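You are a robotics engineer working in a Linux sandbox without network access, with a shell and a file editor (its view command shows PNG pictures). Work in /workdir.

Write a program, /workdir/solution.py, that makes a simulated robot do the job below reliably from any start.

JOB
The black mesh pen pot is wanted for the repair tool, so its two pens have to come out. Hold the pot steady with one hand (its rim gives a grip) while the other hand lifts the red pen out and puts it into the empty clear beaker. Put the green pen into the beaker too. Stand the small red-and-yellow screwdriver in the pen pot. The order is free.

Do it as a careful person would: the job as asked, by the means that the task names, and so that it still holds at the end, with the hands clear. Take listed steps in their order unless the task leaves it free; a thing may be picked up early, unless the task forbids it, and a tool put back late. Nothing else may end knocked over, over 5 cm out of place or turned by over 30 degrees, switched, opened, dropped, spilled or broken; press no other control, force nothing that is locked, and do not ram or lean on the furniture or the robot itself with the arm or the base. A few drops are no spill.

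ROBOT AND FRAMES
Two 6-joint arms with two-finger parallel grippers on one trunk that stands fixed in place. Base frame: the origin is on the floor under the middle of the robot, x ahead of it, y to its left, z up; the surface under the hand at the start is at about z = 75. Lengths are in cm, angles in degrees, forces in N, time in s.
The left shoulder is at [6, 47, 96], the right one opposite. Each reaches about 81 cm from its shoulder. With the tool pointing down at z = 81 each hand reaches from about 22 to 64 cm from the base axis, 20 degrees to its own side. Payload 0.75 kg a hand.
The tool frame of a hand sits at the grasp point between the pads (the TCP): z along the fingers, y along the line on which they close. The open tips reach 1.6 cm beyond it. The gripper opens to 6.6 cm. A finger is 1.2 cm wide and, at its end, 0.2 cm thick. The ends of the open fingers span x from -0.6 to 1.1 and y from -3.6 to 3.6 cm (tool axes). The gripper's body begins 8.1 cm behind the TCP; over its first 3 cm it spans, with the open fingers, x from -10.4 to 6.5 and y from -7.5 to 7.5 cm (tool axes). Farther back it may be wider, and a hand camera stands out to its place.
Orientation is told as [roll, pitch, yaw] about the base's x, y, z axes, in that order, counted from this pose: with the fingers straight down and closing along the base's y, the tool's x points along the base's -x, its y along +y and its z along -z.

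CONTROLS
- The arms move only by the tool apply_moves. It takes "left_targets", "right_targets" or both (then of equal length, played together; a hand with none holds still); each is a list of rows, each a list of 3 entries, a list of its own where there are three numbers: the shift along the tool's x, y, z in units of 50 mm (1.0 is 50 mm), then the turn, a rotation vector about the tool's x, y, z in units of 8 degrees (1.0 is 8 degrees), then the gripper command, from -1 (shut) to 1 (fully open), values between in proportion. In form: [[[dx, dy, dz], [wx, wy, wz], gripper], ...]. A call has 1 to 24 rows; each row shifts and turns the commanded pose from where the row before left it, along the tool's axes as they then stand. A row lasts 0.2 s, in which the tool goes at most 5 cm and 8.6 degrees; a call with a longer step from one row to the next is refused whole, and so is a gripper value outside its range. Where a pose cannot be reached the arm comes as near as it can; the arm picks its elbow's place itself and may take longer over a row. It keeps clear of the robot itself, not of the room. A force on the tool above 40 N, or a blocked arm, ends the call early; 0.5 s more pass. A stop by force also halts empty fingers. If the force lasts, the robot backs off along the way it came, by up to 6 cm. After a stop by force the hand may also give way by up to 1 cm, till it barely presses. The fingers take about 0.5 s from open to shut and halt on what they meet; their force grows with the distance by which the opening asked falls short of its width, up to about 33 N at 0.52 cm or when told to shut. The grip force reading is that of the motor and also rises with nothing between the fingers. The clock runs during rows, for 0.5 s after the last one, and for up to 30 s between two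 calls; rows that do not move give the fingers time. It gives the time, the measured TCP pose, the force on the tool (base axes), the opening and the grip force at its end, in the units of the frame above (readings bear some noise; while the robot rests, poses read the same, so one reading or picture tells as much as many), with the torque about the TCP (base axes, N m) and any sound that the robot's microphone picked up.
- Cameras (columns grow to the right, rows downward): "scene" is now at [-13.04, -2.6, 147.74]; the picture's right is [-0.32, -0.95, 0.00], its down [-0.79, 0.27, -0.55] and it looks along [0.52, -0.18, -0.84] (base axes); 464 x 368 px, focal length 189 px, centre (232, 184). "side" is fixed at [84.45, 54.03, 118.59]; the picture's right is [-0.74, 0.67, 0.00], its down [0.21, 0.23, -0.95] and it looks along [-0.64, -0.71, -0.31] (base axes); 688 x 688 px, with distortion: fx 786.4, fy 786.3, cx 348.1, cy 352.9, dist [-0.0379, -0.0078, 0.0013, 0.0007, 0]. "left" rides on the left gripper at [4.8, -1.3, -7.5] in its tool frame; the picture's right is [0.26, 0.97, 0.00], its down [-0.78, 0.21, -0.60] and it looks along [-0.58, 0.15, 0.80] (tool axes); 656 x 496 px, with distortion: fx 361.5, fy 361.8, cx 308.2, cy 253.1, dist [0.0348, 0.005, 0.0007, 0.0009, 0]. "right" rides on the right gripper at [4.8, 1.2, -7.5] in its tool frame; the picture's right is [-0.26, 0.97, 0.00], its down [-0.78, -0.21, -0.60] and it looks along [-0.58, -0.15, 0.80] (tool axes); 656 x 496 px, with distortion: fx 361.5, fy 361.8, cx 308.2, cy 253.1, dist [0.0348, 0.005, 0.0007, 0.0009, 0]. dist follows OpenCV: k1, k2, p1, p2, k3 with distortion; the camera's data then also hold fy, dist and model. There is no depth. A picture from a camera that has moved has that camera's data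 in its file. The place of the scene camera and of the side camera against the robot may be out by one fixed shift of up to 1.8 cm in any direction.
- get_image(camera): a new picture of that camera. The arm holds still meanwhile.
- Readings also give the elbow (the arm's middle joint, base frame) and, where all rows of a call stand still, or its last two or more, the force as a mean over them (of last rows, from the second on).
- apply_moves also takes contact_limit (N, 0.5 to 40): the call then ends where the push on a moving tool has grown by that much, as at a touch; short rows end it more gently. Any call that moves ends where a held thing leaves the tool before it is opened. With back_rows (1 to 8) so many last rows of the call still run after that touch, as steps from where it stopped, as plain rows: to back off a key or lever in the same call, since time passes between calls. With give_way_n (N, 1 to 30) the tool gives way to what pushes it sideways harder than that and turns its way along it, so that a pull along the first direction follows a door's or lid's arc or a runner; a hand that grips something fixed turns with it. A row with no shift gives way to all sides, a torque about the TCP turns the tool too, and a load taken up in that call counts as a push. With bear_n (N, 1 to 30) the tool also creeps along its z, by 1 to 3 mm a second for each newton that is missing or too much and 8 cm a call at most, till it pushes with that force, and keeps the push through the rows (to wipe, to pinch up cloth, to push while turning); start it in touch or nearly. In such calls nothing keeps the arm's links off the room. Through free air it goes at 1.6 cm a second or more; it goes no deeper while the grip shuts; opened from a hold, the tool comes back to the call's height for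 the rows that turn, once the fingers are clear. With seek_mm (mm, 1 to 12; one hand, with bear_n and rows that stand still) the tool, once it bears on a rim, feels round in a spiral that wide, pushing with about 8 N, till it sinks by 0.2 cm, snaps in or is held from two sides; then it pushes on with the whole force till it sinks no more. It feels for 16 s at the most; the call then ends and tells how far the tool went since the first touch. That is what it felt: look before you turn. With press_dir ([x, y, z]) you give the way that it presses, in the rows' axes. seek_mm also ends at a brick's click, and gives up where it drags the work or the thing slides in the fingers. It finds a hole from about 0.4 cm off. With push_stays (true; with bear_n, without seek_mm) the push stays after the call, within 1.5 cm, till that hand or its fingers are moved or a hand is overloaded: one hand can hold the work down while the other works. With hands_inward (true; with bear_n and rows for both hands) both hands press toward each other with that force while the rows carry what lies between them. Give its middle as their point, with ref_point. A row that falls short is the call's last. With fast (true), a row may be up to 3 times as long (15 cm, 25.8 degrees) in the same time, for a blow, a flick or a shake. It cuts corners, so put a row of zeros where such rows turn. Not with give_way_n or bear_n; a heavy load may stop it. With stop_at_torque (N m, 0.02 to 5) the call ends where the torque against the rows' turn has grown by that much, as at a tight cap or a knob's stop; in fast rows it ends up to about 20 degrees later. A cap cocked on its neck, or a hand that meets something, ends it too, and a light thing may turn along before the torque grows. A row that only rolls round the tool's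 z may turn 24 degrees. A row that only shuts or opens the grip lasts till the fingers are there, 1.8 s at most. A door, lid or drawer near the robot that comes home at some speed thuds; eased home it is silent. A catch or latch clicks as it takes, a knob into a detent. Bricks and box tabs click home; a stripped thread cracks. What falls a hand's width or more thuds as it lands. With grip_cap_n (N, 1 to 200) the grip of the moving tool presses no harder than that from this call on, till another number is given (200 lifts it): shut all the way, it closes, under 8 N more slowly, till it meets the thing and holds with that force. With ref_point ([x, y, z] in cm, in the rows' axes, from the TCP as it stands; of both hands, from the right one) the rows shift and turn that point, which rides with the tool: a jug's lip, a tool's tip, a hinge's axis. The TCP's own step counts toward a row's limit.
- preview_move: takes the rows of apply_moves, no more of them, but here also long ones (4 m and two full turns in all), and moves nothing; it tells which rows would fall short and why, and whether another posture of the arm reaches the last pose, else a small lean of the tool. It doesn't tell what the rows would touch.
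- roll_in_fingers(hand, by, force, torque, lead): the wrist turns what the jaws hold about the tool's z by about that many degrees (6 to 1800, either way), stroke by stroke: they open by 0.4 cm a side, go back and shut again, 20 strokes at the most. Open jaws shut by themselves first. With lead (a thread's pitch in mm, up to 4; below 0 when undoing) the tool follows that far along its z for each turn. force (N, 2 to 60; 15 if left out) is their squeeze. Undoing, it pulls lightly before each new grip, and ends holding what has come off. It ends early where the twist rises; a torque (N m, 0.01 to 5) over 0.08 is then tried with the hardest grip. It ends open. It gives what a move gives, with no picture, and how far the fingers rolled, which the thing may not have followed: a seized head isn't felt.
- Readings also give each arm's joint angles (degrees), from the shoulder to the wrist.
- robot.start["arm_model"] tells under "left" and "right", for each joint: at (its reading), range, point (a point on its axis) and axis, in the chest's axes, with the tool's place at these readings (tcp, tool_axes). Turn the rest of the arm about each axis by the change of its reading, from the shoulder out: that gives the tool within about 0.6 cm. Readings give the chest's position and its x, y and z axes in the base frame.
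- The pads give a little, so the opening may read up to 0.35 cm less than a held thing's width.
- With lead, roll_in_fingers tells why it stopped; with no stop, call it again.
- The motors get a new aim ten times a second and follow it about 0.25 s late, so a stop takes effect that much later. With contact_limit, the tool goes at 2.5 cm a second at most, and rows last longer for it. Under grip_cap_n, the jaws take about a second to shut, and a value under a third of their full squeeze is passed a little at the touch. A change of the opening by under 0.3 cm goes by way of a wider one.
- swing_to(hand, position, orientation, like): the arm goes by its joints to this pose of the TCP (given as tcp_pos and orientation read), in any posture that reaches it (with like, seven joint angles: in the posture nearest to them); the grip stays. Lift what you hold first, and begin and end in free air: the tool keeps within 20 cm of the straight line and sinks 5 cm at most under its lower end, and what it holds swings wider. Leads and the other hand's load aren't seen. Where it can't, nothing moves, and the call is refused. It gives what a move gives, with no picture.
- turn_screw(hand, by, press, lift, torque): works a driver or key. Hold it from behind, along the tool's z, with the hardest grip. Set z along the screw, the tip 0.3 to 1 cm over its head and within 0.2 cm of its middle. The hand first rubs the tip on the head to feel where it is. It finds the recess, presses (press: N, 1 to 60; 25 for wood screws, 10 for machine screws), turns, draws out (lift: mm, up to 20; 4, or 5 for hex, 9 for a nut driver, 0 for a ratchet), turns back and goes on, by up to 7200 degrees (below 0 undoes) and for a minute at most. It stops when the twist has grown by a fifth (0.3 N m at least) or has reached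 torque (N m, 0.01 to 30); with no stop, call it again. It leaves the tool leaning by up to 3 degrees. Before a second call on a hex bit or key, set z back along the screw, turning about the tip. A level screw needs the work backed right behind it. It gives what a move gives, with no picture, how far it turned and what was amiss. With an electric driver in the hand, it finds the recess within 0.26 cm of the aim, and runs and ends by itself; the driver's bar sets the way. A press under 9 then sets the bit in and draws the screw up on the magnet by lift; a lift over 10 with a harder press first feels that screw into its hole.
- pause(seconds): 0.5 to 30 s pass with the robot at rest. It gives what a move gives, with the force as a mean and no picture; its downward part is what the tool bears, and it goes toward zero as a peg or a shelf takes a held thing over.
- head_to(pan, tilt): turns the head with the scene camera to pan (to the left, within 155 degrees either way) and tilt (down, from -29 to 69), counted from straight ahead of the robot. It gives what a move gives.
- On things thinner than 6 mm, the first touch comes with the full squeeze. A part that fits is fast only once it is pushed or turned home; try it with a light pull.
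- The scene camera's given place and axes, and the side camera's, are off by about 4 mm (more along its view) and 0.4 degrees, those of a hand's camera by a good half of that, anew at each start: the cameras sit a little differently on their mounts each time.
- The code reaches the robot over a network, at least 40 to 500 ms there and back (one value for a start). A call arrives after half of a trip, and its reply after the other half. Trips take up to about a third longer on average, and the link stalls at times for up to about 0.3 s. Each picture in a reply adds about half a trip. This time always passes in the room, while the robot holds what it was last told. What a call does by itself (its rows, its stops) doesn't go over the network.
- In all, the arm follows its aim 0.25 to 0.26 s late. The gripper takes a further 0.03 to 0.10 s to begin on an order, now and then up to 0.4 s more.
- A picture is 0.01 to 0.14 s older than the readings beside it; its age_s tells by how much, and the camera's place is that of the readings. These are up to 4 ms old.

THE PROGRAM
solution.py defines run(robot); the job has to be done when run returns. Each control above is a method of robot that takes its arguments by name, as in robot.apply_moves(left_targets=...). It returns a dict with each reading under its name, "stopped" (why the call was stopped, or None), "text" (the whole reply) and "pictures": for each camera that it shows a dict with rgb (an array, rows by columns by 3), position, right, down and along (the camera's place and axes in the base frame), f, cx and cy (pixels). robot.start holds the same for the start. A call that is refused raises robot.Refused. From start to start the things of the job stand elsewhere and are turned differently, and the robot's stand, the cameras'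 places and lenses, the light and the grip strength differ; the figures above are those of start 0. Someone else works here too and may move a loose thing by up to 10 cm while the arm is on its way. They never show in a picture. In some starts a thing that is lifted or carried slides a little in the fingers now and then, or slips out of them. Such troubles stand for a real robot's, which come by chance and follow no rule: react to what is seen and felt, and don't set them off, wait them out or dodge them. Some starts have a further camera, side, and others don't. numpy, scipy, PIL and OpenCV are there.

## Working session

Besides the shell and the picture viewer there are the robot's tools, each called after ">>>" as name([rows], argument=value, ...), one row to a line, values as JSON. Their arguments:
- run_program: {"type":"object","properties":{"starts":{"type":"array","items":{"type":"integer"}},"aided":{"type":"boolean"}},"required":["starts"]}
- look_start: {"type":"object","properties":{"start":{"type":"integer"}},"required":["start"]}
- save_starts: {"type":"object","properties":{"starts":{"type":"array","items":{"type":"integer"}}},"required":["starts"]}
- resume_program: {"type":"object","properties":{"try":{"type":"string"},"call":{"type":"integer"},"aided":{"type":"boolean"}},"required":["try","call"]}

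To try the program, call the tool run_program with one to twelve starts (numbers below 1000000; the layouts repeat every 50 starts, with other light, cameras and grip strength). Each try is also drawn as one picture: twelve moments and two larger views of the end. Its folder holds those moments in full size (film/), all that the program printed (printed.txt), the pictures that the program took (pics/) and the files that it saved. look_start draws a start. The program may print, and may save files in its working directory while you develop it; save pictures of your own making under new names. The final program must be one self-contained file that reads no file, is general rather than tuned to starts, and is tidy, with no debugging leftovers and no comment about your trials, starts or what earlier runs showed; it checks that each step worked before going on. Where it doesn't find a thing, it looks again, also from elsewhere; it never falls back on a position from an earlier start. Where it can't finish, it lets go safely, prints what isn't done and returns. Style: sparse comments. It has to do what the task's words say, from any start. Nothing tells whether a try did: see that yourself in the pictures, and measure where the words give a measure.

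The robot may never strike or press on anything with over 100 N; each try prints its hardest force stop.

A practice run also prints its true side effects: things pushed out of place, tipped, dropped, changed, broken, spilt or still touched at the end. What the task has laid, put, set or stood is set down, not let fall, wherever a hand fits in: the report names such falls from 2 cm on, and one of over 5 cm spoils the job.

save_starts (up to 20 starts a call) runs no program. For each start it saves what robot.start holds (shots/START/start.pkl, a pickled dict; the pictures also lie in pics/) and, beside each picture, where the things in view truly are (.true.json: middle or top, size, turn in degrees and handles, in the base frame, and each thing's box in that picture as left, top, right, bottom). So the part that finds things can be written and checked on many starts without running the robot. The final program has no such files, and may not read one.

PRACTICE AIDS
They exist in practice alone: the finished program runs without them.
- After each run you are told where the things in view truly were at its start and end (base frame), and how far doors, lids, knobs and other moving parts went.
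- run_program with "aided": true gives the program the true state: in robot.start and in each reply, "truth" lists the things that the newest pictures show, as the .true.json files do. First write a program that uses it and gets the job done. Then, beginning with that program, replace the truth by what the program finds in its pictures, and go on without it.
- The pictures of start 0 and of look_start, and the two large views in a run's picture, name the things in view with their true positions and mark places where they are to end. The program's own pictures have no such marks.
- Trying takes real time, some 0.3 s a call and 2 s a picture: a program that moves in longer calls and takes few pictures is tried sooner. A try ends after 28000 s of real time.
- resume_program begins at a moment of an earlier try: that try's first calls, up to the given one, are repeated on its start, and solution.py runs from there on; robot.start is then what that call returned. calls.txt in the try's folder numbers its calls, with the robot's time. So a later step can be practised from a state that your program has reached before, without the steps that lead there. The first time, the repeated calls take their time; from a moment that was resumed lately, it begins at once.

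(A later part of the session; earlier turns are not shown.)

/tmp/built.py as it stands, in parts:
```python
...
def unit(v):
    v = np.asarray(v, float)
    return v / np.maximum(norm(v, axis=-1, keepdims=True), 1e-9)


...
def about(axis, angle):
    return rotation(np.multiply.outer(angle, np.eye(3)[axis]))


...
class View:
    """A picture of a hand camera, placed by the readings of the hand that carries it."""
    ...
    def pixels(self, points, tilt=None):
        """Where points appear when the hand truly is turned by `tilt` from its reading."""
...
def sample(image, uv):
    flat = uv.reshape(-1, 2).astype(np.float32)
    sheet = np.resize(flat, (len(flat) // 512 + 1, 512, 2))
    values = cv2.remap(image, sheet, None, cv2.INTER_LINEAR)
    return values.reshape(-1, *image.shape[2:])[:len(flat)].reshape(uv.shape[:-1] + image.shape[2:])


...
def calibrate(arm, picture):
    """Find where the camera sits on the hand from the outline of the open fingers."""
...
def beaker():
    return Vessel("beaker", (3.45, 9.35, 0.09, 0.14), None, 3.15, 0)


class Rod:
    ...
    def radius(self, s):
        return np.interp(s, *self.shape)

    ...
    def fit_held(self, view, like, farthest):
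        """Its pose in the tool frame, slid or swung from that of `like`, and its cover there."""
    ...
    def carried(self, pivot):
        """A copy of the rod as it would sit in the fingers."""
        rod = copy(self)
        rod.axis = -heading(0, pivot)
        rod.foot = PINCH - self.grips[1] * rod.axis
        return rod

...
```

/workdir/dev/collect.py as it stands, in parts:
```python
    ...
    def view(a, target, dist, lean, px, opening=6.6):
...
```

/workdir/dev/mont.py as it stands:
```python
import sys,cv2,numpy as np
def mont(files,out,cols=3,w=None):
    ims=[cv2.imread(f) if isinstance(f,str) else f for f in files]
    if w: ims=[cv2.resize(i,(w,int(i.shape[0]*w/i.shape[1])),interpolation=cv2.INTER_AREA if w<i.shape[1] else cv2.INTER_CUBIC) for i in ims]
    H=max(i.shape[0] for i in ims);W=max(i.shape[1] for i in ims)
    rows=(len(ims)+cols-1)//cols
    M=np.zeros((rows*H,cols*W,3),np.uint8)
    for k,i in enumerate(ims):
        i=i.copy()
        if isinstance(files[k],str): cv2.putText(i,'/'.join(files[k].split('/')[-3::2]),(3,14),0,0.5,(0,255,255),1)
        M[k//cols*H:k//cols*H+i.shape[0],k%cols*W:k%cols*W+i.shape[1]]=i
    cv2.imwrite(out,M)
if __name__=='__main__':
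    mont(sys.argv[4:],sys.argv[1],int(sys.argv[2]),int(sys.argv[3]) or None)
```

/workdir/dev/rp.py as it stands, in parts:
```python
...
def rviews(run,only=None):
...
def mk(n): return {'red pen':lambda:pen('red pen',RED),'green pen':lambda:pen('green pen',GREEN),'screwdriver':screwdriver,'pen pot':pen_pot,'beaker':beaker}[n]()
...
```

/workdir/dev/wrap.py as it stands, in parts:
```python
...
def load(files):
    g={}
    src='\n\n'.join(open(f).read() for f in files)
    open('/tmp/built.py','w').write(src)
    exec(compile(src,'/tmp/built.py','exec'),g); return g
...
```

```bash
cd /workdir; cat src/d_view.py; sed -n 1,11p src/g_plan.py; cat dev/data.py; cat runs/073_start411/pics/060_left.json
```

```text
# ---------------------------------------------------------------- pictures

HIDDEN, DARK, RED, GREEN, YELLOW = range(-1, 4)
TINT = {DARK: 0.6, RED: 0.45, GREEN: 0.22, YELLOW: 0.45}
WIRE, FLOOR = 0.17, 0.35

# Edges of one finger in the tool frame, y counted from its pad at the tip.
FINGER_EDGES = np.array([
    [[-0.25, 0.016, 1.53], [-1.839, 0.452, -3.0]],
    [[-0.05, 0.002, 1.674], [0.6, 0.002, 1.674]],
    [[0.857, 0.425, 1.3], [1.554, 1.756, -2.0]]])
FINGER_BLADE = np.array(
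    [[x, y, 1.67] for x in (-0.2, 0.8) for y in (0, 0.28)]
    + [[x, y, -4.3] for x in (-2.3, 2.05) for y in (0.58, 2.7)]
    + [[x, y, -7.0] for x in (-2.8, 2.0) for y in (0.65, 2.8)])
FINGER_KNUCKLE = np.array([[1.9 + 1.05 * np.cos(a), y, -5.3 + 1.05 * np.sin(a)]
                           for a in np.arange(12) * 30 * DEG for y in (0.6, 2.8)])


class View:
    """A picture of a hand camera, placed by the readings of the hand that carries it."""

    def __init__(self, picture, arm, other=None):
        self.picture, self.p, self.R = picture, arm.p, arm.R
        self.eye, self.axes = arm.p + arm.R @ arm.eye, arm.sight @ arm.R.T
        rgb = picture["rgb"].astype(np.float32)
        rgb *= 130 / max(np.percentile(rgb, 85), 30)
        self.rgb, self.cache = rgb, {}
        r, g, b = np.moveaxis(np.log(cv2.GaussianBlur(rgb, (0, 0), 0.8) + 12), -1, 0)
        self.maps = np.stack([-np.sqrt(rgb.max(-1)) / 4, r - g, g - (r + b) / 2,
                              g - b - (r - g) / 2])
        self.levels = np.float32([-2.3, *np.median(self.maps[1:], axis=(1, 2))])
        hidden = np.zeros(rgb.shape[:2], np.uint8)
        for part in (FINGER_BLADE, FINGER_KNUCKLE):
            for side in (1, -1):
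                corners = self.p + ((part + [0, arm.gap / 2, 0]) * [1, side, 1]) @ self.R.T
                cv2.fillConvexPoly(hidden, cv2.convexHull(self.pixels(corners).astype(np.int32)), 1)
        for centre, radius in zip(*other.spheres(other.q)) if other else ():
            depth = (centre - self.eye) @ self.axes[2]
            if depth > 0.5 * norm(centre - self.eye):
                size = int(picture["f"] * (radius + 0.3) / depth)
                cv2.circle(hidden, self.pixels(centre).astype(int).tolist(), size, 1, -1)
        self.free = 1 - cv2.dilate(hidden, np.ones((9, 9), np.uint8)).astype(np.float32)

    def pixels(self, points, tilt=None):
        """Where points appear when the hand truly is turned by `tilt` from its reading."""
        if tilt is not None:
            points = self.p + (points - self.p) @ rotation(tilt)
        x, y, z = np.moveaxis((points - self.eye) @ self.axes.T, -1, 0)
        z = np.maximum(z, 0.3 * np.hypot(x, y) + 1e-6)
        x, y, pic = x / z, y / z, self.picture
        k1, k2, p1, p2 = pic.get("dist", np.zeros(5))[:4]
        r = np.minimum(x * x + y * y, 1.5)
        gain = 1 + k1 * r + k2 * r * r + 2 * (p1 * y + p2 * x)
        return np.stack([pic["cx"] - 0.5 + pic["f"] * (x * gain + p2 * r),
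                         pic["cy"] - 0.5 + pic.get("fy", pic["f"]) * (y * gain + p1 * r)], -1)

    def spots(self, uv, level):
        """Where the pixels' rays meet a level plane."""
        xy = (uv + 0.5 - [self.picture["cx"], self.picture["cy"]]) / self.picture["f"]
        xy /= 1 + self.picture.get("dist", [0])[0] * dot(xy, xy)[:, None]
        rays = xy @ self.axes[:2] + self.axes[2]
        return self.eye + rays * (level - self.eye[2]) / np.minimum(rays[:, 2:], -1e-3)

    def true_eye(self, tilt):
        return self.p + rotation(tilt) @ (self.eye - self.p)

    def scale(self, point):
        return self.picture["f"] / norm(point - self.eye)

    def tint(self, uv, channel):
        return np.clip(sample(self.maps[channel] - self.levels[channel], uv) / TINT[channel], 0, 1)

    def slopes(self, blur, wires=0):
        """Gradients of the maps; dark lines thinner than `wires` pixels are wiped out first."""
        key = round(blur * 2) / 2, int(wires / 2) * 2 + 1
        if key not in self.cache:
            brush = cv2.getStructuringElement(cv2.MORPH_ELLIPSE, (key[1], key[1]))
            maps = [cv2.morphologyEx(self.maps[DARK], cv2.MORPH_OPEN, brush), *self.maps[1:]]
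            self.cache[key] = [np.dstack(np.gradient(cv2.GaussianBlur(m, (0, 0), key[0]))[::-1])
                               * np.float32(np.hypot(key[0], 1)) for m in maps]
        return self.cache[key]


def sample(image, uv):
    flat = uv.reshape(-1, 2).astype(np.float32)
    sheet = np.resize(flat, (len(flat) // 512 + 1, 512, 2))
    values = cv2.remap(image, sheet, None, cv2.INTER_LINEAR)
    return values.reshape(-1, *image.shape[2:])[:len(flat)].reshape(uv.shape[:-1] + image.shape[2:])


def drawn(view, points, inward, tilt=None):
    uv = view.pixels(points, tilt)
    return uv, unit(view.pixels(points + 0.02 * inward, tilt) - uv)


def fit_outline(outline, slopes, free, x, prior, cov, reaches, noise=3.0):
    """Pull an outline onto the picture's edges.

    outline(x) gives pixels, their inward normals and the map that rises inward at each.
    Returns the parameters, their covariance, and the numbers of matched and visible points.
    """
    stiffness, x = np.linalg.inv(cov), np.array(x, float)
    for reach in reaches:
        uv, normal, channel = outline(x)
        offsets = np.arange(-reach - 0.5, reach + 0.6, 0.25)
        probes = uv[:, None] + offsets[:, None] * normal[:, None]
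        rise = np.zeros(probes.shape[:2])
        for c in set(channel) - {HIDDEN}:
            pick = channel == c
            slope = sample(slopes[c], probes[pick])
            across = dot(slope, normal[pick, None, ::-1] * [1, -1])
            rise[pick] = dot(slope, normal[pick, None]) - 0.7 * abs(across)
        best = np.argmax(rise * np.exp(-0.5 * (offsets / reach) ** 2), axis=1)
        strength = np.clip(rise[np.arange(len(uv)), best] / 0.04 - 0.25, 0, 1)
        edge = uv + offsets[best, None] * normal
        visible = (np.minimum(sample(free, edge), sample(free, uv)) > 0.99) & (channel != HIDDEN)
        J = np.stack([dot(outline(x + 1e-4 * e)[0] - uv, normal) / 1e-4 for e in np.eye(len(x))], 1)
        miss = offsets[best]
        for _ in range(3):
            weight = visible * strength / (1 + (2.5 * miss / reach) ** 2) / noise ** 2
            H = J.T @ (J * weight[:, None]) + stiffness
            step = np.linalg.solve(H, J.T @ (weight * offsets[best]) + stiffness @ (prior - x))
            miss = offsets[best] - J @ step
        x += step
    matched = visible * strength * (abs(miss) < 0.6 * reaches[-1])
    return x, np.linalg.inv(H), matched.sum(), visible.sum()


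def best_shift(field, uv, normal, reach):
    """The best shift of an outline over a gradient field padded by `reach`, and its score."""
    size = 2 * reach + 1
    score = np.zeros((size, size), np.float32)
    for (u, v), (a, b) in zip(np.round(uv).astype(int).tolist(), normal.tolist()):
        if 0 <= u <= field.shape[2] - size and 0 <= v <= field.shape[1] - size:
            score += a * field[0, v:v + size, u:u + size] + b * field[1, v:v + size, u:u + size]
    _, top, _, place = cv2.minMaxLoc(score)
    return np.array(place) - reach, top


def calibrate(arm, picture):
    """Find where the camera sits on the hand from the outline of the open fingers."""
    arm.eye = arm.R.T @ (picture["position"] - arm.p)
    arm.sight = np.array([picture["right"], picture["down"], picture["along"]]) @ arm.R
    view = View(picture, arm)
    points, inward = [], []
    for side in (1, -1):
        for (a, b), count in zip(FINGER_EDGES, (24, 8, 20)):
            points.append((np.linspace(a, b, count) + [0, arm.gap / 2, 0]) * [1, side, 1])
            normal = unit(np.cross((b - a) * [1, side, 1], points[-1] - arm.eye))
            core = [0.2, side * (arm.gap / 2 + 0.7), 0] - points[-1]
            inward.append(normal * np.sign(dot(normal, core))[:, None])
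    points, inward = np.vstack(points), np.vstack(inward) @ arm.R.T

    def outline(shift):
        uv, normal = drawn(view, arm.p + (points - shift[..., None, :]) @ arm.R.T, inward)
        return uv, normal, np.full(len(points), DARK)

    def silhouette(shift, width):
        uv, normal, _ = outline(shift)
        return (sample(light, uv - width * normal) - sample(light, uv + width * normal)).mean(-1)

    light = np.clip(cv2.GaussianBlur(view.rgb.max(-1), (0, 0), 1.2) / 25 - 1.3, 0, 1)
    shift = np.zeros(3)
    for spread, width in ((0.3, 9), (0.12, 5), (0.04, 3)):
        shifts = shift + RNG.normal(0, spread, (2500, 3))
        shift = shifts[np.argmax(silhouette(shifts, width) + silhouette(shifts, width / 2))]
    shift = fit_outline(outline, view.slopes(1), np.ones_like(view.free), shift,
                        np.zeros(3), np.eye(3) * 0.25 ** 2, (4, 2.5, 2.5), 2.0)[0]
    arm.eye = arm.eye + shift
    return silhouette(shift, 3)
# ---------------------------------------------------------------- planning

RIM_GAP, PEN_GAP, TABLE_GAP, LOOK_GAP = 2.6, 1.6, 2.2, 4.6
# The fingertips meet the table when they seem this far above a lying rod's underside.
# The screwdriver seems lower still at the pivots at which the camera looks straight down on it.
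TOUCH = 0.27
DRIVER_TOUCH = (-68, 45, 70, 105), (TOUCH, 0.5, 0.5, TOUCH)
# By the pivot in degrees: a cost for how badly the hand's camera sees a held rod and its goal.
BLINDNESS = (-50, -22, 0, 8, 25, 55), (2.8, 4.5, 0.7, 0, 0, 1)


import sys,pickle,glob,types; sys.path.insert(0,'/workdir/dev')
import numpy as np, cv2, wrap
from mont import mont
np.set_printoptions(precision=2,suppress=True,linewidth=200)
def views(g,run):
    st,log=pickle.load(open(run+'/log.pkl','rb')); rb=types.SimpleNamespace(start=st)
    A={h:g['Arm'](rb,h) for h in('left','right')}
    for h in A:
        if not g['calibrate'](A[h],st['pictures'][h]): print('calib fail',run,h)
    i=0
    for n,k,o in log:
        if n!='note': i+=1
        if n in('apply_moves','pause'):
            for h in A: A[h].read(o)
        if n=='get_image' and k['camera'] in A:
            h=k['camera']; v=g['View'](o['pictures'][h],A[h],A['left' if h=='right' else 'right']); v.call=i; v.truth=o.get('truth'); v.hand=h; v.arm=A[h]; v.start=st
            yield v
def show(v,gamma=.65): return (255*(v.picture['rgb'][...,::-1]/255.)**gamma).astype(np.uint8).copy()
def dots(im,uv,col=(0,255,0)):
    for u in uv.reshape(-1,2): cv2.circle(im,np.round(u*16).astype(int).tolist(),12,col,-1,cv2.LINE_AA,4)
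def true(T,n): 
    return [t for t in T if t['name']==n and 'centre' in t]
def ax(t):
    y,e=np.radians([t['yaw'],t['tilt']]); return np.array([np.cos(y)*np.cos(e),np.sin(y)*np.cos(e),np.sin(e)])
{"position": [17.41, 6.66, 104.49], "right": [-0.6775, 0.5093, -0.5307], "down": [0.1411, 0.7982, 0.5857], "along": [0.7219, 0.3219, -0.6126], "f": 361.5, "cx": 308.2, "cy": 253.1, "fy": 361.8, "dist": [0.0348, 0.005, 0.0007, 0.0009, 0], "model": "radial", "age_s": 0.041}
```

```bash
cd /workdir/dev; cat > rj.py <<'E'
from rp import *
import json
def jview(run,n,st,gap=0.78,hand='left'):
    rb=types.SimpleNamespace(start=st); a=Arm(rb,hand); pic=st['pictures'][hand]
    e0=a.R.T@(pic['position']-a.p); calibrate(a,pic)
    f=f'/workdir/runs/{run}/pics/{n:03d}_{hand}'; d=json.load(open(f+'.json')); d['rgb']=cv2.imread(f+'.png')[...,::-1].copy()
    ax=np.array([d['right'],d['down'],d['along']]); a.R=ax.T@a.sight; a.p=np.array(d['position'])-a.R@e0; a.gap=gap
    v=View(d,a); v.arm=a; return v
E
cat > t411.py <<'E'
from rj import *
st,_=pickle.load(open('/workdir/runs/074_start411/log.pkl','rb'))
ims=[]
for n in (60,61,64,66,71):
    v=jview('073_start411',n,st); print(n,v.p,'z',v.R[:,2])
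    for pv in (10,17,25,35,45):
        r=mk('green pen').carried(pv*DEG); r.foot=PINCH-11.7*r.axis
        x,c=r.fit_held(v,r,12.6); a=unit(x[3:]-x[:3]); print('   prior',pv,'-> cover %.0f s %.1f pv %.0f'%(c,(PINCH-x[:3])@a,np.degrees(np.arctan2(-a[0],-a[2]))),'foot',v.p+v.R@x[:3])
    if n in (64,66,71):
        b=beaker(); b.foot=np.array([32.9,24.6,75.1]); x,cov=b.fit(v,np.r_[b.foot,-2*DEG,2*DEG,0],block_diag(np.diag([.7,.7,.4])**2,TILT_COV)); print('   beaker',x[:3],np.degrees(x[3:]),b.quality)
E
python t411.py
```

```text
60 [23.87  9.16 98.72] z [ 0.5  -0.22 -0.84]
   prior 10 -> cover 83 s 11.4 pv 36 foot [23.71  2.83 87.85]
   prior 17 -> cover 106 s 12.1 pv 19 foot [26.39  4.47 86.51]
   prior 25 -> cover 96 s 11.8 pv 26 foot [25.29  3.8  86.93]
   prior 35 -> cover 87 s 11.2 pv 41 foot [22.98  2.55 88.37]
   prior 45 -> cover 85 s 11.1 pv 49 foot [21.75  1.96 89.17]
61 [23.87  9.16 98.73] z [ 0.5  -0.22 -0.84]
   prior 10 -> cover 98 s 12.7 pv 18 foot [26.93  4.55 85.96]
   prior 17 -> cover 104 s 12.2 pv 19 foot [26.44  4.46 86.44]
   prior 25 -> cover 90 s 11.6 pv 32 foot [24.41  3.26 87.39]
   prior 35 -> cover 83 s 11.4 pv 36 foot [23.64  2.84 87.92]
   prior 45 -> cover 83 s 11.1 pv 47 foot [21.87  2.01 89.1 ]
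64 [28.6  23.92 99.85] z [ 0.29  0.09 -0.95]
   prior 10 -> cover 105 s 12.0 pv 19 foot [28.19 23.53 86.63]
   prior 17 -> cover 105 s 12.0 pv 19 foot [28.2  23.53 86.66]
   prior 25 -> cover 102 s 11.8 pv 26 foot [27.06 22.71 87.02]
   prior 35 -> cover 97 s 11.5 pv 36 foot [25.65 21.59 87.74]
   prior 45 -> cover 96 s 11.3 pv 42 foot [24.99 21.06 88.35]
   beaker [32.86 24.64 75.06] [-2.9   2.47 -0.21] 0.7275069901851703
66 [34.68 24.82 99.82] z [ 0.53 -0.   -0.85]
   prior 10 -> cover 98 s 12.6 pv 19 foot [38.16 25.69 86.41]
   prior 17 -> cover 97 s 11.9 pv 18 foot [37.71 25.6  87.08]
   prior 25 -> cover 93 s 11.8 pv 26 foot [36.31 25.43 86.96]
   prior 35 -> cover 81 s 11.2 pv 38 foot [33.82 24.92 87.46]
   prior 45 -> cover 82 s 11.4 pv 42 foot [33.58 24.93 87.29]
   beaker [33.91 24.7  75.27] [-2.28  5.17 -0.  ] 0.04492284526728065
71 [33.94 25.08 91.32] z [ 0.58  0.02 -0.82]
   prior 10 -> cover 53 s 12.0 pv 10 foot [39.16 26.25 79.18]
   prior 17 -> cover 54 s 12.3 pv 11 foot [39.24 26.28 78.94]
   prior 25 -> cover 53 s 12.1 pv 11 foot [39.16 26.25 79.09]
   prior 35 -> cover -13 s 11.0 pv 35 foot [34.41 25.15 79.13]
   prior 45 -> cover -16 s 11.1 pv 44 foot [32.83 24.79 79.19]
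   beaker [32.96 24.32 75.1 ] [-1.05  2.98 -0.44] 0.618405079908905
```

```bash
cd /workdir/dev; cat theld2.py; ls; nproc; for d in ../runs/*; do [ -f $d/views.pkl ] && echo -n "$(basename $d | cut -d_ -f1) "; done | tr ' ' '\n' | uniq -c | tr '\n' ' '; df -h /workdir | tail -1
```

```text
from rp import *
import os
def desc(r):
    s=(PINCH-r.foot)@r.axis; return 's%.1f pv%.0f y%.0f'%(s,np.arctan2(-r.axis[0],-r.axis[2])/DEG,np.arcsin(r.axis[1])/DEG)
def pv(r): return np.arctan2(-r.axis[0],-r.axis[2])/DEG
ims=[]
for run in sys.argv[1:]:
    cur=None; lastn=-99; seqs=[]
    try:
      for v in rviews(run,lambda r:r['arms'][r['arm']]['load']):
        l=v.arm.load
        if cur is None or cur.name!=l.name or v.n-lastn>12: cur=l; seqs.append([pv(l),run.split('/')[-1]+' '+l.name+' '+desc(l)+':',False,[]])
        lastn=v.n; gap=v.arm.gap
        if gap<TAPER[0][1] and l.name!='screwdriver': cur.foot=cur.at((PINCH-cur.foot)@cur.axis-np.interp(gap,*TAPER))
        x,q=cur.fit_held(v,cur,0.2+(cur.length if l.name=="screwdriver" else np.interp(gap,*TAPER))); r=mk(l.name); r.put(x,None)
        seqs[-1][1]+=' [%d %s q%.0f g%.2f]'%(v.n,desc(r),q,gap)
        if q>15: cur=r
        if abs(pv(r)-seqs[-1][0])>5 or 0.1<gap<0.7: seqs[-1][2]=True
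        im=show(v); dots(im,r.outline(v,(v.p+r.at([0,1])@v.R.T).ravel(),np.zeros(3))[0],(255,255,0) if q>15 else (255,0,255)); f=f'/tmp/h/{v.run[:3]}_{v.run[9:]}_{v.n}.png'; os.makedirs('/tmp/h',exist_ok=True); cv2.imwrite(f,im[:340,190:430]); seqs[-1][3].append(f)
    except FileNotFoundError: continue
    for s in seqs:
        if s[2]: print(s[1]); ims+=s[3]
os.system('python mont.py /tmp/m.png 12 165 '+' '.join(ims[:48]))
__pycache__
all.sh
build.py
chi.py
collect.py
data.py
dims.py
e1.py
ed.py
final_a.py
final_b.py
final_c.py
final_d.py
final_e.py
fing.py
fr2.py
fric.py
geo.py
gripshift.py
heaves.py
k0.py
lastlook.py
lib0.py
m1.png
m2.png
m3.png
map.pkl
mapb.py
mont.py
moved.py
ovl.py
pengaps.py
pengaps2.py
picof.py
pnp.py
pregrip.py
prof.py
prof2.py
rj.py
rp.py
rtouch.py
sol_dev.py
sol_pen.py
sol_pic.py
sol_pick.py
sol_pull.py
sumr.py
swings.py
t1.py
t2.py
t3.py
t411.py
t_depth.py
t_depth2.py
t_depth3.py
t_j.py
t_lat.py
t_lean.py
t_onset.py
t_pd.py
t_tilt.py
tablepicks.py
tcal.py
tcol.py
th2.py
th3.py
th4.py
th5.py
thard.py
theld.py
theld2.py
thold.py
tly.py
tly2.py
tplan.py
tpull.py
trod.py
truth.py
tsd.py
tsh.py
tshape.py
tstand.py
wrap.py
x_depth.py
x_ease.py
x_ease2.py
x_ease3.py
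x_margin.py
x_p0.py
x_p1.py
x_p2.py
x_p3.py
x_p4.py
x_p5.py
x_pen.py
x_ph.py
x_pick.py
x_pull.py
x_steps.py
x_steps2.py
x_touch.py
2
      1 012       4 013       1 014       1 015       4 016       1 019       1 020       6 021       1 022       8 023       8 024       8 025       1 026       7 027       3 028       4 029       6 030       1 032       6 038       3 039       5 043       6 054       5 057       6 058       6 060       8 064       6 065      10 066       4 067      10 068       1 070      12 071      12 072       1 074 /dev/vda        252G  9.5G   72G  12% /
```

```bash
cd /workdir; P=runs/073_start411/pics; python - <<'E'
import cv2,numpy as np,glob
fs=['runs/073_start411/pics/047_left.png','runs/073_start411/pics/058_right.png','runs/073_start411/pics/060_left.png','runs/073_start411/pics/064_left.png']
g=sorted(glob.glob('runs/074_start411/pics/*_left.png')); print([x[-12:] for x in g])
fs+= [x for x in g if 55<int(x[-12:-9])<66][:2]
ims=[]
for f in fs:
    im=cv2.imread(f); im=(255*(im/255.)**.6).astype(np.uint8)
    c=im[0:300,230:420] if 'left' in f else cv2.resize(im[0:474,180:480],(190,300))
    c=cv2.resize(c,None,fx=1.7,fy=1.7,interpolation=cv2.INTER_CUBIC); cv2.putText(c,f[5:8]+' '+f[-13:],(2,500),0,.5,(0,255,255)); ims.append(c)
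cv2.imwrite('/tmp/m1.png',np.hstack(ims))
E
```

```text
['000_left.png', '002_left.png', '006_left.png', '009_left.png', '011_left.png', '014_left.png', '016_left.png', '038_left.png', '040_left.png', '043_left.png', '045_left.png', '051_left.png', '065_left.png', '066_left.png', '069_left.png', '071_left.png', '076_left.png', '088_left.png', '090_left.png', '093_left.png', '096_left.png', '098_left.png', '102_left.png', '111_left.png', '113_left.png', '115_left.png', '119_left.png', '133_left.png', '192_left.png']
```

View /tmp/m1.png

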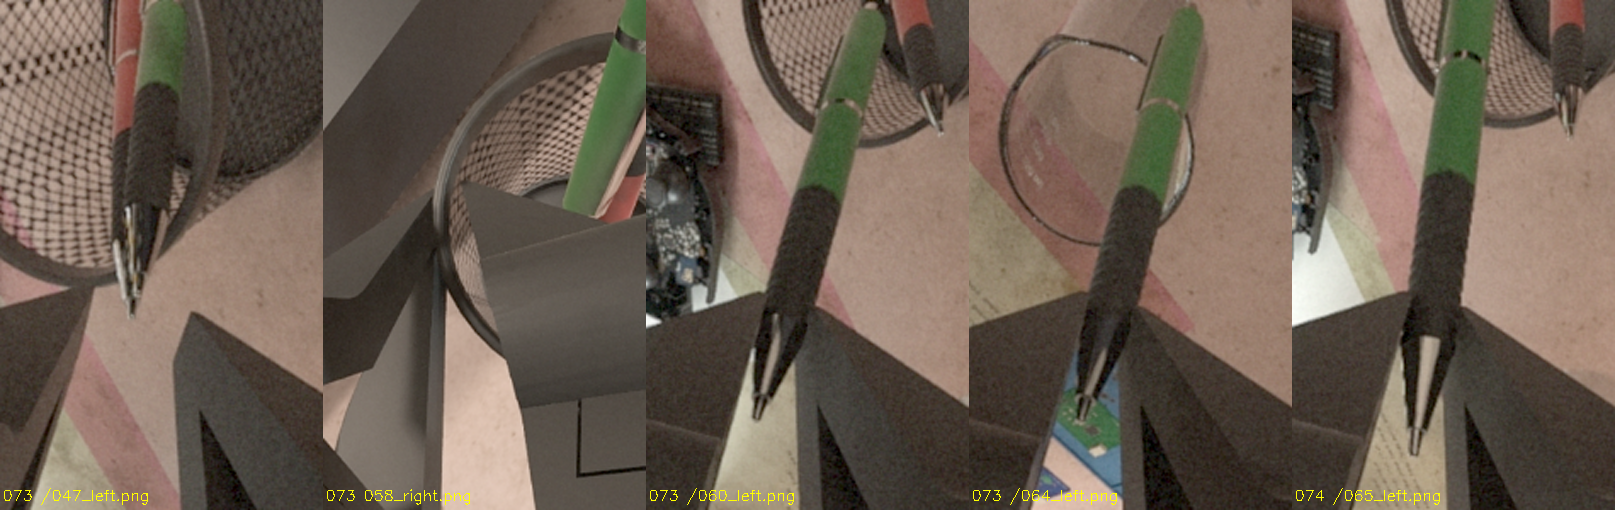

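```bash
cd /workdir/dev; cat > ring1.py <<'E'
from rp import *
S=np.arange(-1,10,0.05); rows=[]; meta=[]
for run in sorted(glob.glob('/workdir/runs/07[12]_*')):
    for v in rviews(run,lambda r:r['arms'][r['arm']]['load'] and 'pen' in r['arms'][r['arm']]['load'][0]):
        r=v.arm.load; pv=np.arctan2(-r.axis[0],-r.axis[2])/DEG
        foot,axis=v.p+v.R@r.foot,v.R@r.axis; across=unit(np.cross(axis,v.eye-foot)); front=np.cross(across,axis)
        P=foot+S[:,None]*axis+r.radius(S)[:,None]*(0.85*front+np.array([-.6,0,.6])[:,None,None]*across)
        uv=v.pixels(P); c=r.bands[0][2]
        t=sample(v.maps[c]-v.levels[c],uv)/TINT[c]; rows.append(np.where(sample(v.free,uv).min(0)>0,t.mean(0),np.nan)); meta.append((pv,c))
rows=np.array(rows); meta=np.array(meta); pickle.dump((S,rows,meta),open('/tmp/ring.pkl','wb'))
ims=[]
for c in (RED,GREEN):
    k=np.where(meta[:,1]==c)[0]; k=k[np.argsort(meta[k,0])]
    im=cv2.applyColorMap(np.clip(np.nan_to_num(rows[k])*70,0,255).astype(np.uint8),cv2.COLORMAP_VIRIDIS); im[np.isnan(rows[k])]=0
    im=cv2.resize(im,(660,700),interpolation=cv2.INTER_NEAREST)
    for i in range(0,len(k),8): cv2.putText(im,'%.0f'%meta[k[i],0],(630,int(700*(i+1.5)/len(k))),0,.4,(255,255,255))
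    for s in range(10): cv2.putText(im,'|%d'%s,(int((s+1)*60)-2,695),0,.4,(255,255,255))
    ims.append(im)
cv2.imwrite('/tmp/m1.png',np.hstack(ims)); print(len(rows))
E
time python ring1.py
```

```text
242
real	0m10.990s
user	0m9.666s
sys	0m0.324s
```

View /tmp/m1.png

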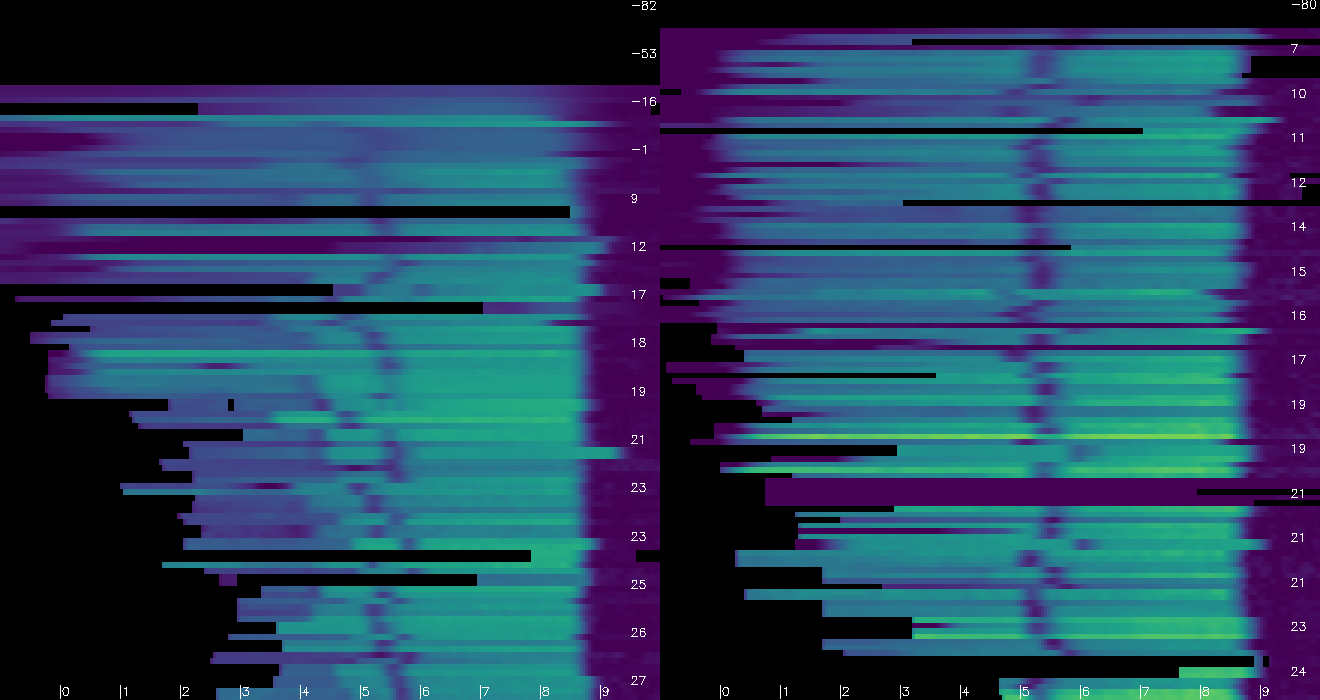

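```bash
cd /workdir/dev; cat > ring2.py <<'E'
from rp import *
import time
W=float(sys.argv[1])
def ringed(self,view,foot,axis):
    across=unit(np.cross(axis,view.eye-foot))
    face=0.42*np.cross(across,axis)+np.array([-0.25,0,0.25])[:,None,None]*across
    s=5.3+np.array([0,-0.5,0.5])[:,None,None,None]
    channel=self.bands[0][2]; uv=view.pixels(foot+s*axis+face)
    tint=sample(view.maps[channel]-view.levels[channel],uv)/TINT[channel]
    dip=(tint[1:].min(0)-tint[0])/np.maximum(tint[2],1)
    return np.mean(np.tanh(np.maximum(dip,0)/0.3)*sample(view.free,uv).min(0)*np.clip(tint[1:].min(0),0,1),0)
def fit2(self,view,like,farthest):
    s=(PINCH-like.foot)@like.axis
    sigma=[0.3,0.2,3*DEG,(3 if like.radius(s)<0.32 else 1)*DEG]
    best=np.outer([0,0,*np.linspace(-14,14,14)],[0,0,1,0])
    for spread in (6,2.5,1.2,0.5,0.25):
        size=(len(best),150,4)
        change=best[:,None]+spread*RNG.normal(size=size)*RNG.uniform(size=size)*[1,.5,min(1,1.2/spread),1]
        change[:,0]=best; change=change.reshape(-1,4)
        slide,aside,swing,skew=(change*sigma).T[...,None]
        slide=np.minimum(slide,farthest-s)
        axis=about(1,swing[:,0])@like.axis+skew*[0,1,0]
        foot=like.at(s)+aside*np.cross(like.axis,[0,1,0])-(s+slide)*axis
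        F,A=view.p+foot@view.R.T,axis@view.R.T
        cover=self.cover(view,F,A); rg=ringed(self,view,F,A)
        doubt=np.log1p(change[:,::2]**2).sum(1)+change**2@[0,0.5,0.08,0.5]
        score=cover+W*rg-(1.5+0.01*abs(cover))*(doubt+2*(doubt>0))
        best=change[score.reshape(size[:2]).argmax(1)+size[1]*np.arange(size[0])]
    k=np.argmax(score); fit2.ring=rg[k]
    return np.r_[foot[k],foot[k]+axis[k]],cover[k]
def pvx(x): a=unit(x[3:]-x[:3]); return np.arctan2(-a[0],-a[2])/DEG
def test(v,r,tag):
    out=[]
    for f in (Rod.fit_held,fit2):
        o=[]; t=time.time()
        for d in (-20,-10,0,10,20):
            like=copy(r); s=(PINCH-r.foot)@r.axis; c=r.at(s); like.axis=about(1,d*DEG)@r.axis; like.foot=c-s*like.axis
            x,q=f(r,v,like,0.2+np.interp(v.arm.gap,*TAPER)); o.append(pvx(x))
            if d==0: q0=q; rg=getattr(f,'ring',0)
        out.append(' '.join('%4.0f'%a for a in o)+' q%4.0f r%.2f'%(q0,rg))
    print('%-22s'%tag,r.name[0],'%4.0f |'%pvx(r.at([0,1]).ravel()),' | '.join(out),'%.2fs'%((time.time()-t)/5),flush=True)
if __name__=='__main__':
  if sys.argv[2]=='411':
    from rj import jview
    st,_=pickle.load(open('/workdir/runs/074_start411/log.pkl','rb'))
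    for n in (60,61,64,66):
        r=mk('green pen').carried(19*DEG); r.foot=PINCH-12*r.axis; test(jview('073_start411',n,st),r,str(n))
  else:
    for run in sys.argv[2:]:
        last=-99
        for v in rviews(run,lambda r:r['arms'][r['arm']]['load'] and 'pen' in r['arms'][r['arm']]['load'][0]):
            if v.n-last>12: test(v,v.arm.load,f'{v.run} {v.n}')
            last=v.n
E
python ring2.py 40 411; (python ring2.py 40 ../runs/071_* > /tmp/a.txt &  python ring2.py 40 ../runs/072_* > /tmp/b.txt; wait); cat /tmp/a.txt /tmp/b.txt
```

```text
60                     g   19 |   19   18   19   32   40 q 106 r0.00 |   19   18   19   19   19 q 104 r0.93 0.11s
61                     g   19 |   19   19   23   32   40 q  97 r0.00 |   19   18   19   19   19 q 102 r0.97 0.11s
64                     g   19 |   18   19   19   28   37 q 106 r0.00 |   19   18   19   19   19 q 107 r0.98 0.10s
66                     g   19 |   19   18   17   29   40 q  99 r0.00 |   18   18   18   18   18 q  99 r0.99 0.10s
071_start419 52        r  -16 |  -36  -16  -16  -15  -15 q  15 r0.00 |  -36  -16  -16  -15  -15 q  16 r0.00 0.12s
071_start419 86        g   18 |   18   18   18   18   38 q 108 r0.00 |   18   17   17   18   17 q 106 r0.86 0.11s
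071_start420 50        r   12 |    2    3    2    3    3 q  65 r0.00 |    1    3    3    3    3 q  63 r0.21 0.12s
071_start420 85        g   20 |   20   20   20   28   31 q 120 r0.00 |   20   20   20   21   20 q 120 r0.94 0.12s
071_start421 47        r   24 |   19   17   26   36   44 q 105 r0.00 |   23   23   25   25   40 q 105 r0.31 0.11s
071_start421 92        g   23 |   17   15   23   30   42 q  99 r0.00 |   24   23   23   24   24 q  99 r0.90 0.12s
071_start424 50        r   20 |   21   19   22   28   35 q 110 r0.00 |   20   20   21   29   28 q 106 r0.54 0.11s
071_start424 86        g   21 |   19   21   21   31   40 q 102 r0.00 |   18   18   19   19   19 q  99 r0.90 0.11s
071_start425 49        g   22 |   21   21   21   24   27 q 126 r0.00 |   22   22   22   23   23 q 126 r0.93 0.12s
071_start425 88        r   19 |   19   19   19   27   25 q 112 r0.00 |   18   18   18   18   18 q 113 r0.69 0.12s
071_start426 47        g   21 |   17   18   19   19   29 q 114 r0.00 |   18   18   18   18   18 q 115 r0.95 0.12s
071_start426 82        r   13 |   12   12   12   12   12 q  91 r0.00 |   12   12   12   12   12 q  91 r0.74 0.11s
071_start428 54        r  -82 | -103  -90  -82  -75  -72 q  32 r0.00 | -103  -90  -82  -74  -73 q  32 r0.00 0.11s
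071_start428 117       r  -80 | -101  -89  -79  -70  -61 q  33 r0.00 | -101  -89  -79  -70  -63 q  33 r0.00 0.12s
071_start428 179       g   15 |   14   14   15   15   15 q  95 r0.00 |   15   14   15   15   15 q  95 r0.92 0.13s
071_start429 50        r   19 |   18   17   19   27   27 q 107 r0.00 |   18   19   19   28   28 q 105 r0.47 0.13s
071_start429 85        g   17 |  -25  -25   40   42   48 q   0 r0.00 |  -25  -25   39   40   41 q   0 r0.00 0.12s
071_start429 126       g   27 |   21   23   27   37   37 q  90 r0.00 |   28   28   28   29   28 q  87 r0.93 0.12s
071_start430 57        g   21 |  -22  -22  -21   50   61 q  -0 r0.00 |  -22  -22  -22   58   67 q  -0 r0.00 0.12s
071_start430 135       g   12 |   12   11   12   12   12 q  88 r0.00 |   11   11   11   12   12 q  87 r0.85 0.12s
071_start432 44        g   24 |   19   18   22   33   41 q 119 r0.00 |   18   18   22   34   41 q 120 r0.00 0.11s
071_start432 80        r   26 |   18   22   26   36   35 q  98 r0.00 |   25   26   26   26   26 q  98 r0.93 0.11s
071_start433 51        r   25 |   18   18   23   23   24 q  96 r0.00 |   18   18   21   21   21 q  96 r0.00 0.12s
071_start433 97        g   20 |   18   18   21   26   21 q 109 r0.00 |   18   19   19   19   19 q 107 r0.90 0.12s
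071_start435 45        g   23 |   20   19   23   31   31 q 110 r0.00 |   19   19   22   23   22 q 115 r0.33 0.11s
071_start435 86        r  -47 |  -67  -57  -47  -37  -27 q   0 r0.00 |  -67  -57  -47  -37  -27 q   0 r0.00 0.12s
072_start436 67        r   27 |   20   21   27   38   44 q 100 r0.00 |   22   22   26   26   24 q  95 r0.95 0.12s
072_start436 105       g   10 |    9    9    9   10   10 q  75 r0.00 |    9    9   10   10   11 q  74 r0.71 0.11s
072_start437 54        r   24 |   18   25   26   30   31 q 106 r0.00 |   21   22   22   21   21 q  98 r0.97 0.11s
072_start437 91        g   11 |   11   11   11   19   22 q  86 r0.00 |   11   11   11   19   30 q  86 r0.00 0.12s
072_start438 46        g  -80 |  -98  -88  -78  -72  -71 q  48 r0.00 |  -98  -88  -79  -72  -71 q  49 r0.00 0.11s
072_start438 107       r  -53 |  -73  -63  -53  -43  -33 q   0 r0.00 |  -73  -63  -53  -43  -33 q   0 r0.00 0.12s
072_start439 52        r   21 |   19   19   23   30   36 q 103 r0.00 |   20   21   21   29   21 q  95 r0.77 0.12s
072_start439 93        g   21 |   19   19   21   28   23 q 112 r0.00 |   18   20   20   20   20 q 117 r0.90 0.12s
072_start440 47        r   27 |   18   22   26   38   44 q  95 r0.00 |   25   26   26   26   25 q  95 r0.95 0.11s
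072_start440 89        g   14 |   13   14   14   14   16 q  90 r0.00 |   14   14   14   14   13 q  88 r0.65 0.12s
072_start441 48        r   18 |   18   18   19   29   39 q  99 r0.00 |   18   19   19   19   18 q 101 r0.58 0.11s
072_start441 86        g   16 |   -4   -4   36   38   38 q   0 r0.00 |   -4   -4   -4   37   38 q   0 r0.00 0.11s
072_start441 137       g    6 |    7    8    7    8   10 q  89 r0.00 |    8    8    8   14   17 q  93 r0.00 0.11s
072_start442 94        g   10 |    7    9   10   10   10 q  81 r0.00 |   10   10   10   10   10 q  80 r0.75 0.10s
072_start442 135       r   12 |   -2   -1   -2   -1   -0 q  35 r0.00 |   -2   -1   -1   -1    2 q  32 r0.64 0.12s
072_start443 101       r   10 |    9    9   10   10   11 q  65 r0.00 |    9    9   10   13   13 q  65 r0.00 0.13s
072_start443 146       g   12 |   12   11   12   12   12 q  97 r0.00 |   11   11   12   12   12 q  98 r0.00 0.13s
072_start444 66        g   19 |   15   17   19   28   36 q  93 r0.00 |   16   15   16   18   16 q  94 r0.93 0.12s
072_start444 110       r   -4 |   -4   -3   -2    0    1 q  49 r0.00 |    4    1    2    2    2 q  59 r0.42 0.12s
072_start445 82        r   17 |   14   14   16   20   19 q  95 r0.00 |   14   14   15   15   14 q  93 r0.75 0.11s
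072_start445 118       g   18 |   18   18   19   26   26 q 109 r0.00 |   17   17   17   18   18 q 106 r0.89 0.11s
072_start446 49        r   23 |   20   20   23   25   27 q  92 r0.00 |   23   23   23   23   23 q  94 r0.93 0.11s
072_start446 83        g   15 |   15   15   15   16   17 q  99 r0.00 |   15   15   15   15   16 q  97 r0.63 0.12s
072_start447 51        r   22 |   15   17   20   29   41 q  94 r0.00 |   22   24   23   25   24 q  95 r0.94 0.12s
072_start447 91        g   16 |   15   15   15   15   15 q  98 r0.00 |   15   15   15   15   15 q  95 r0.91 0.11s
```

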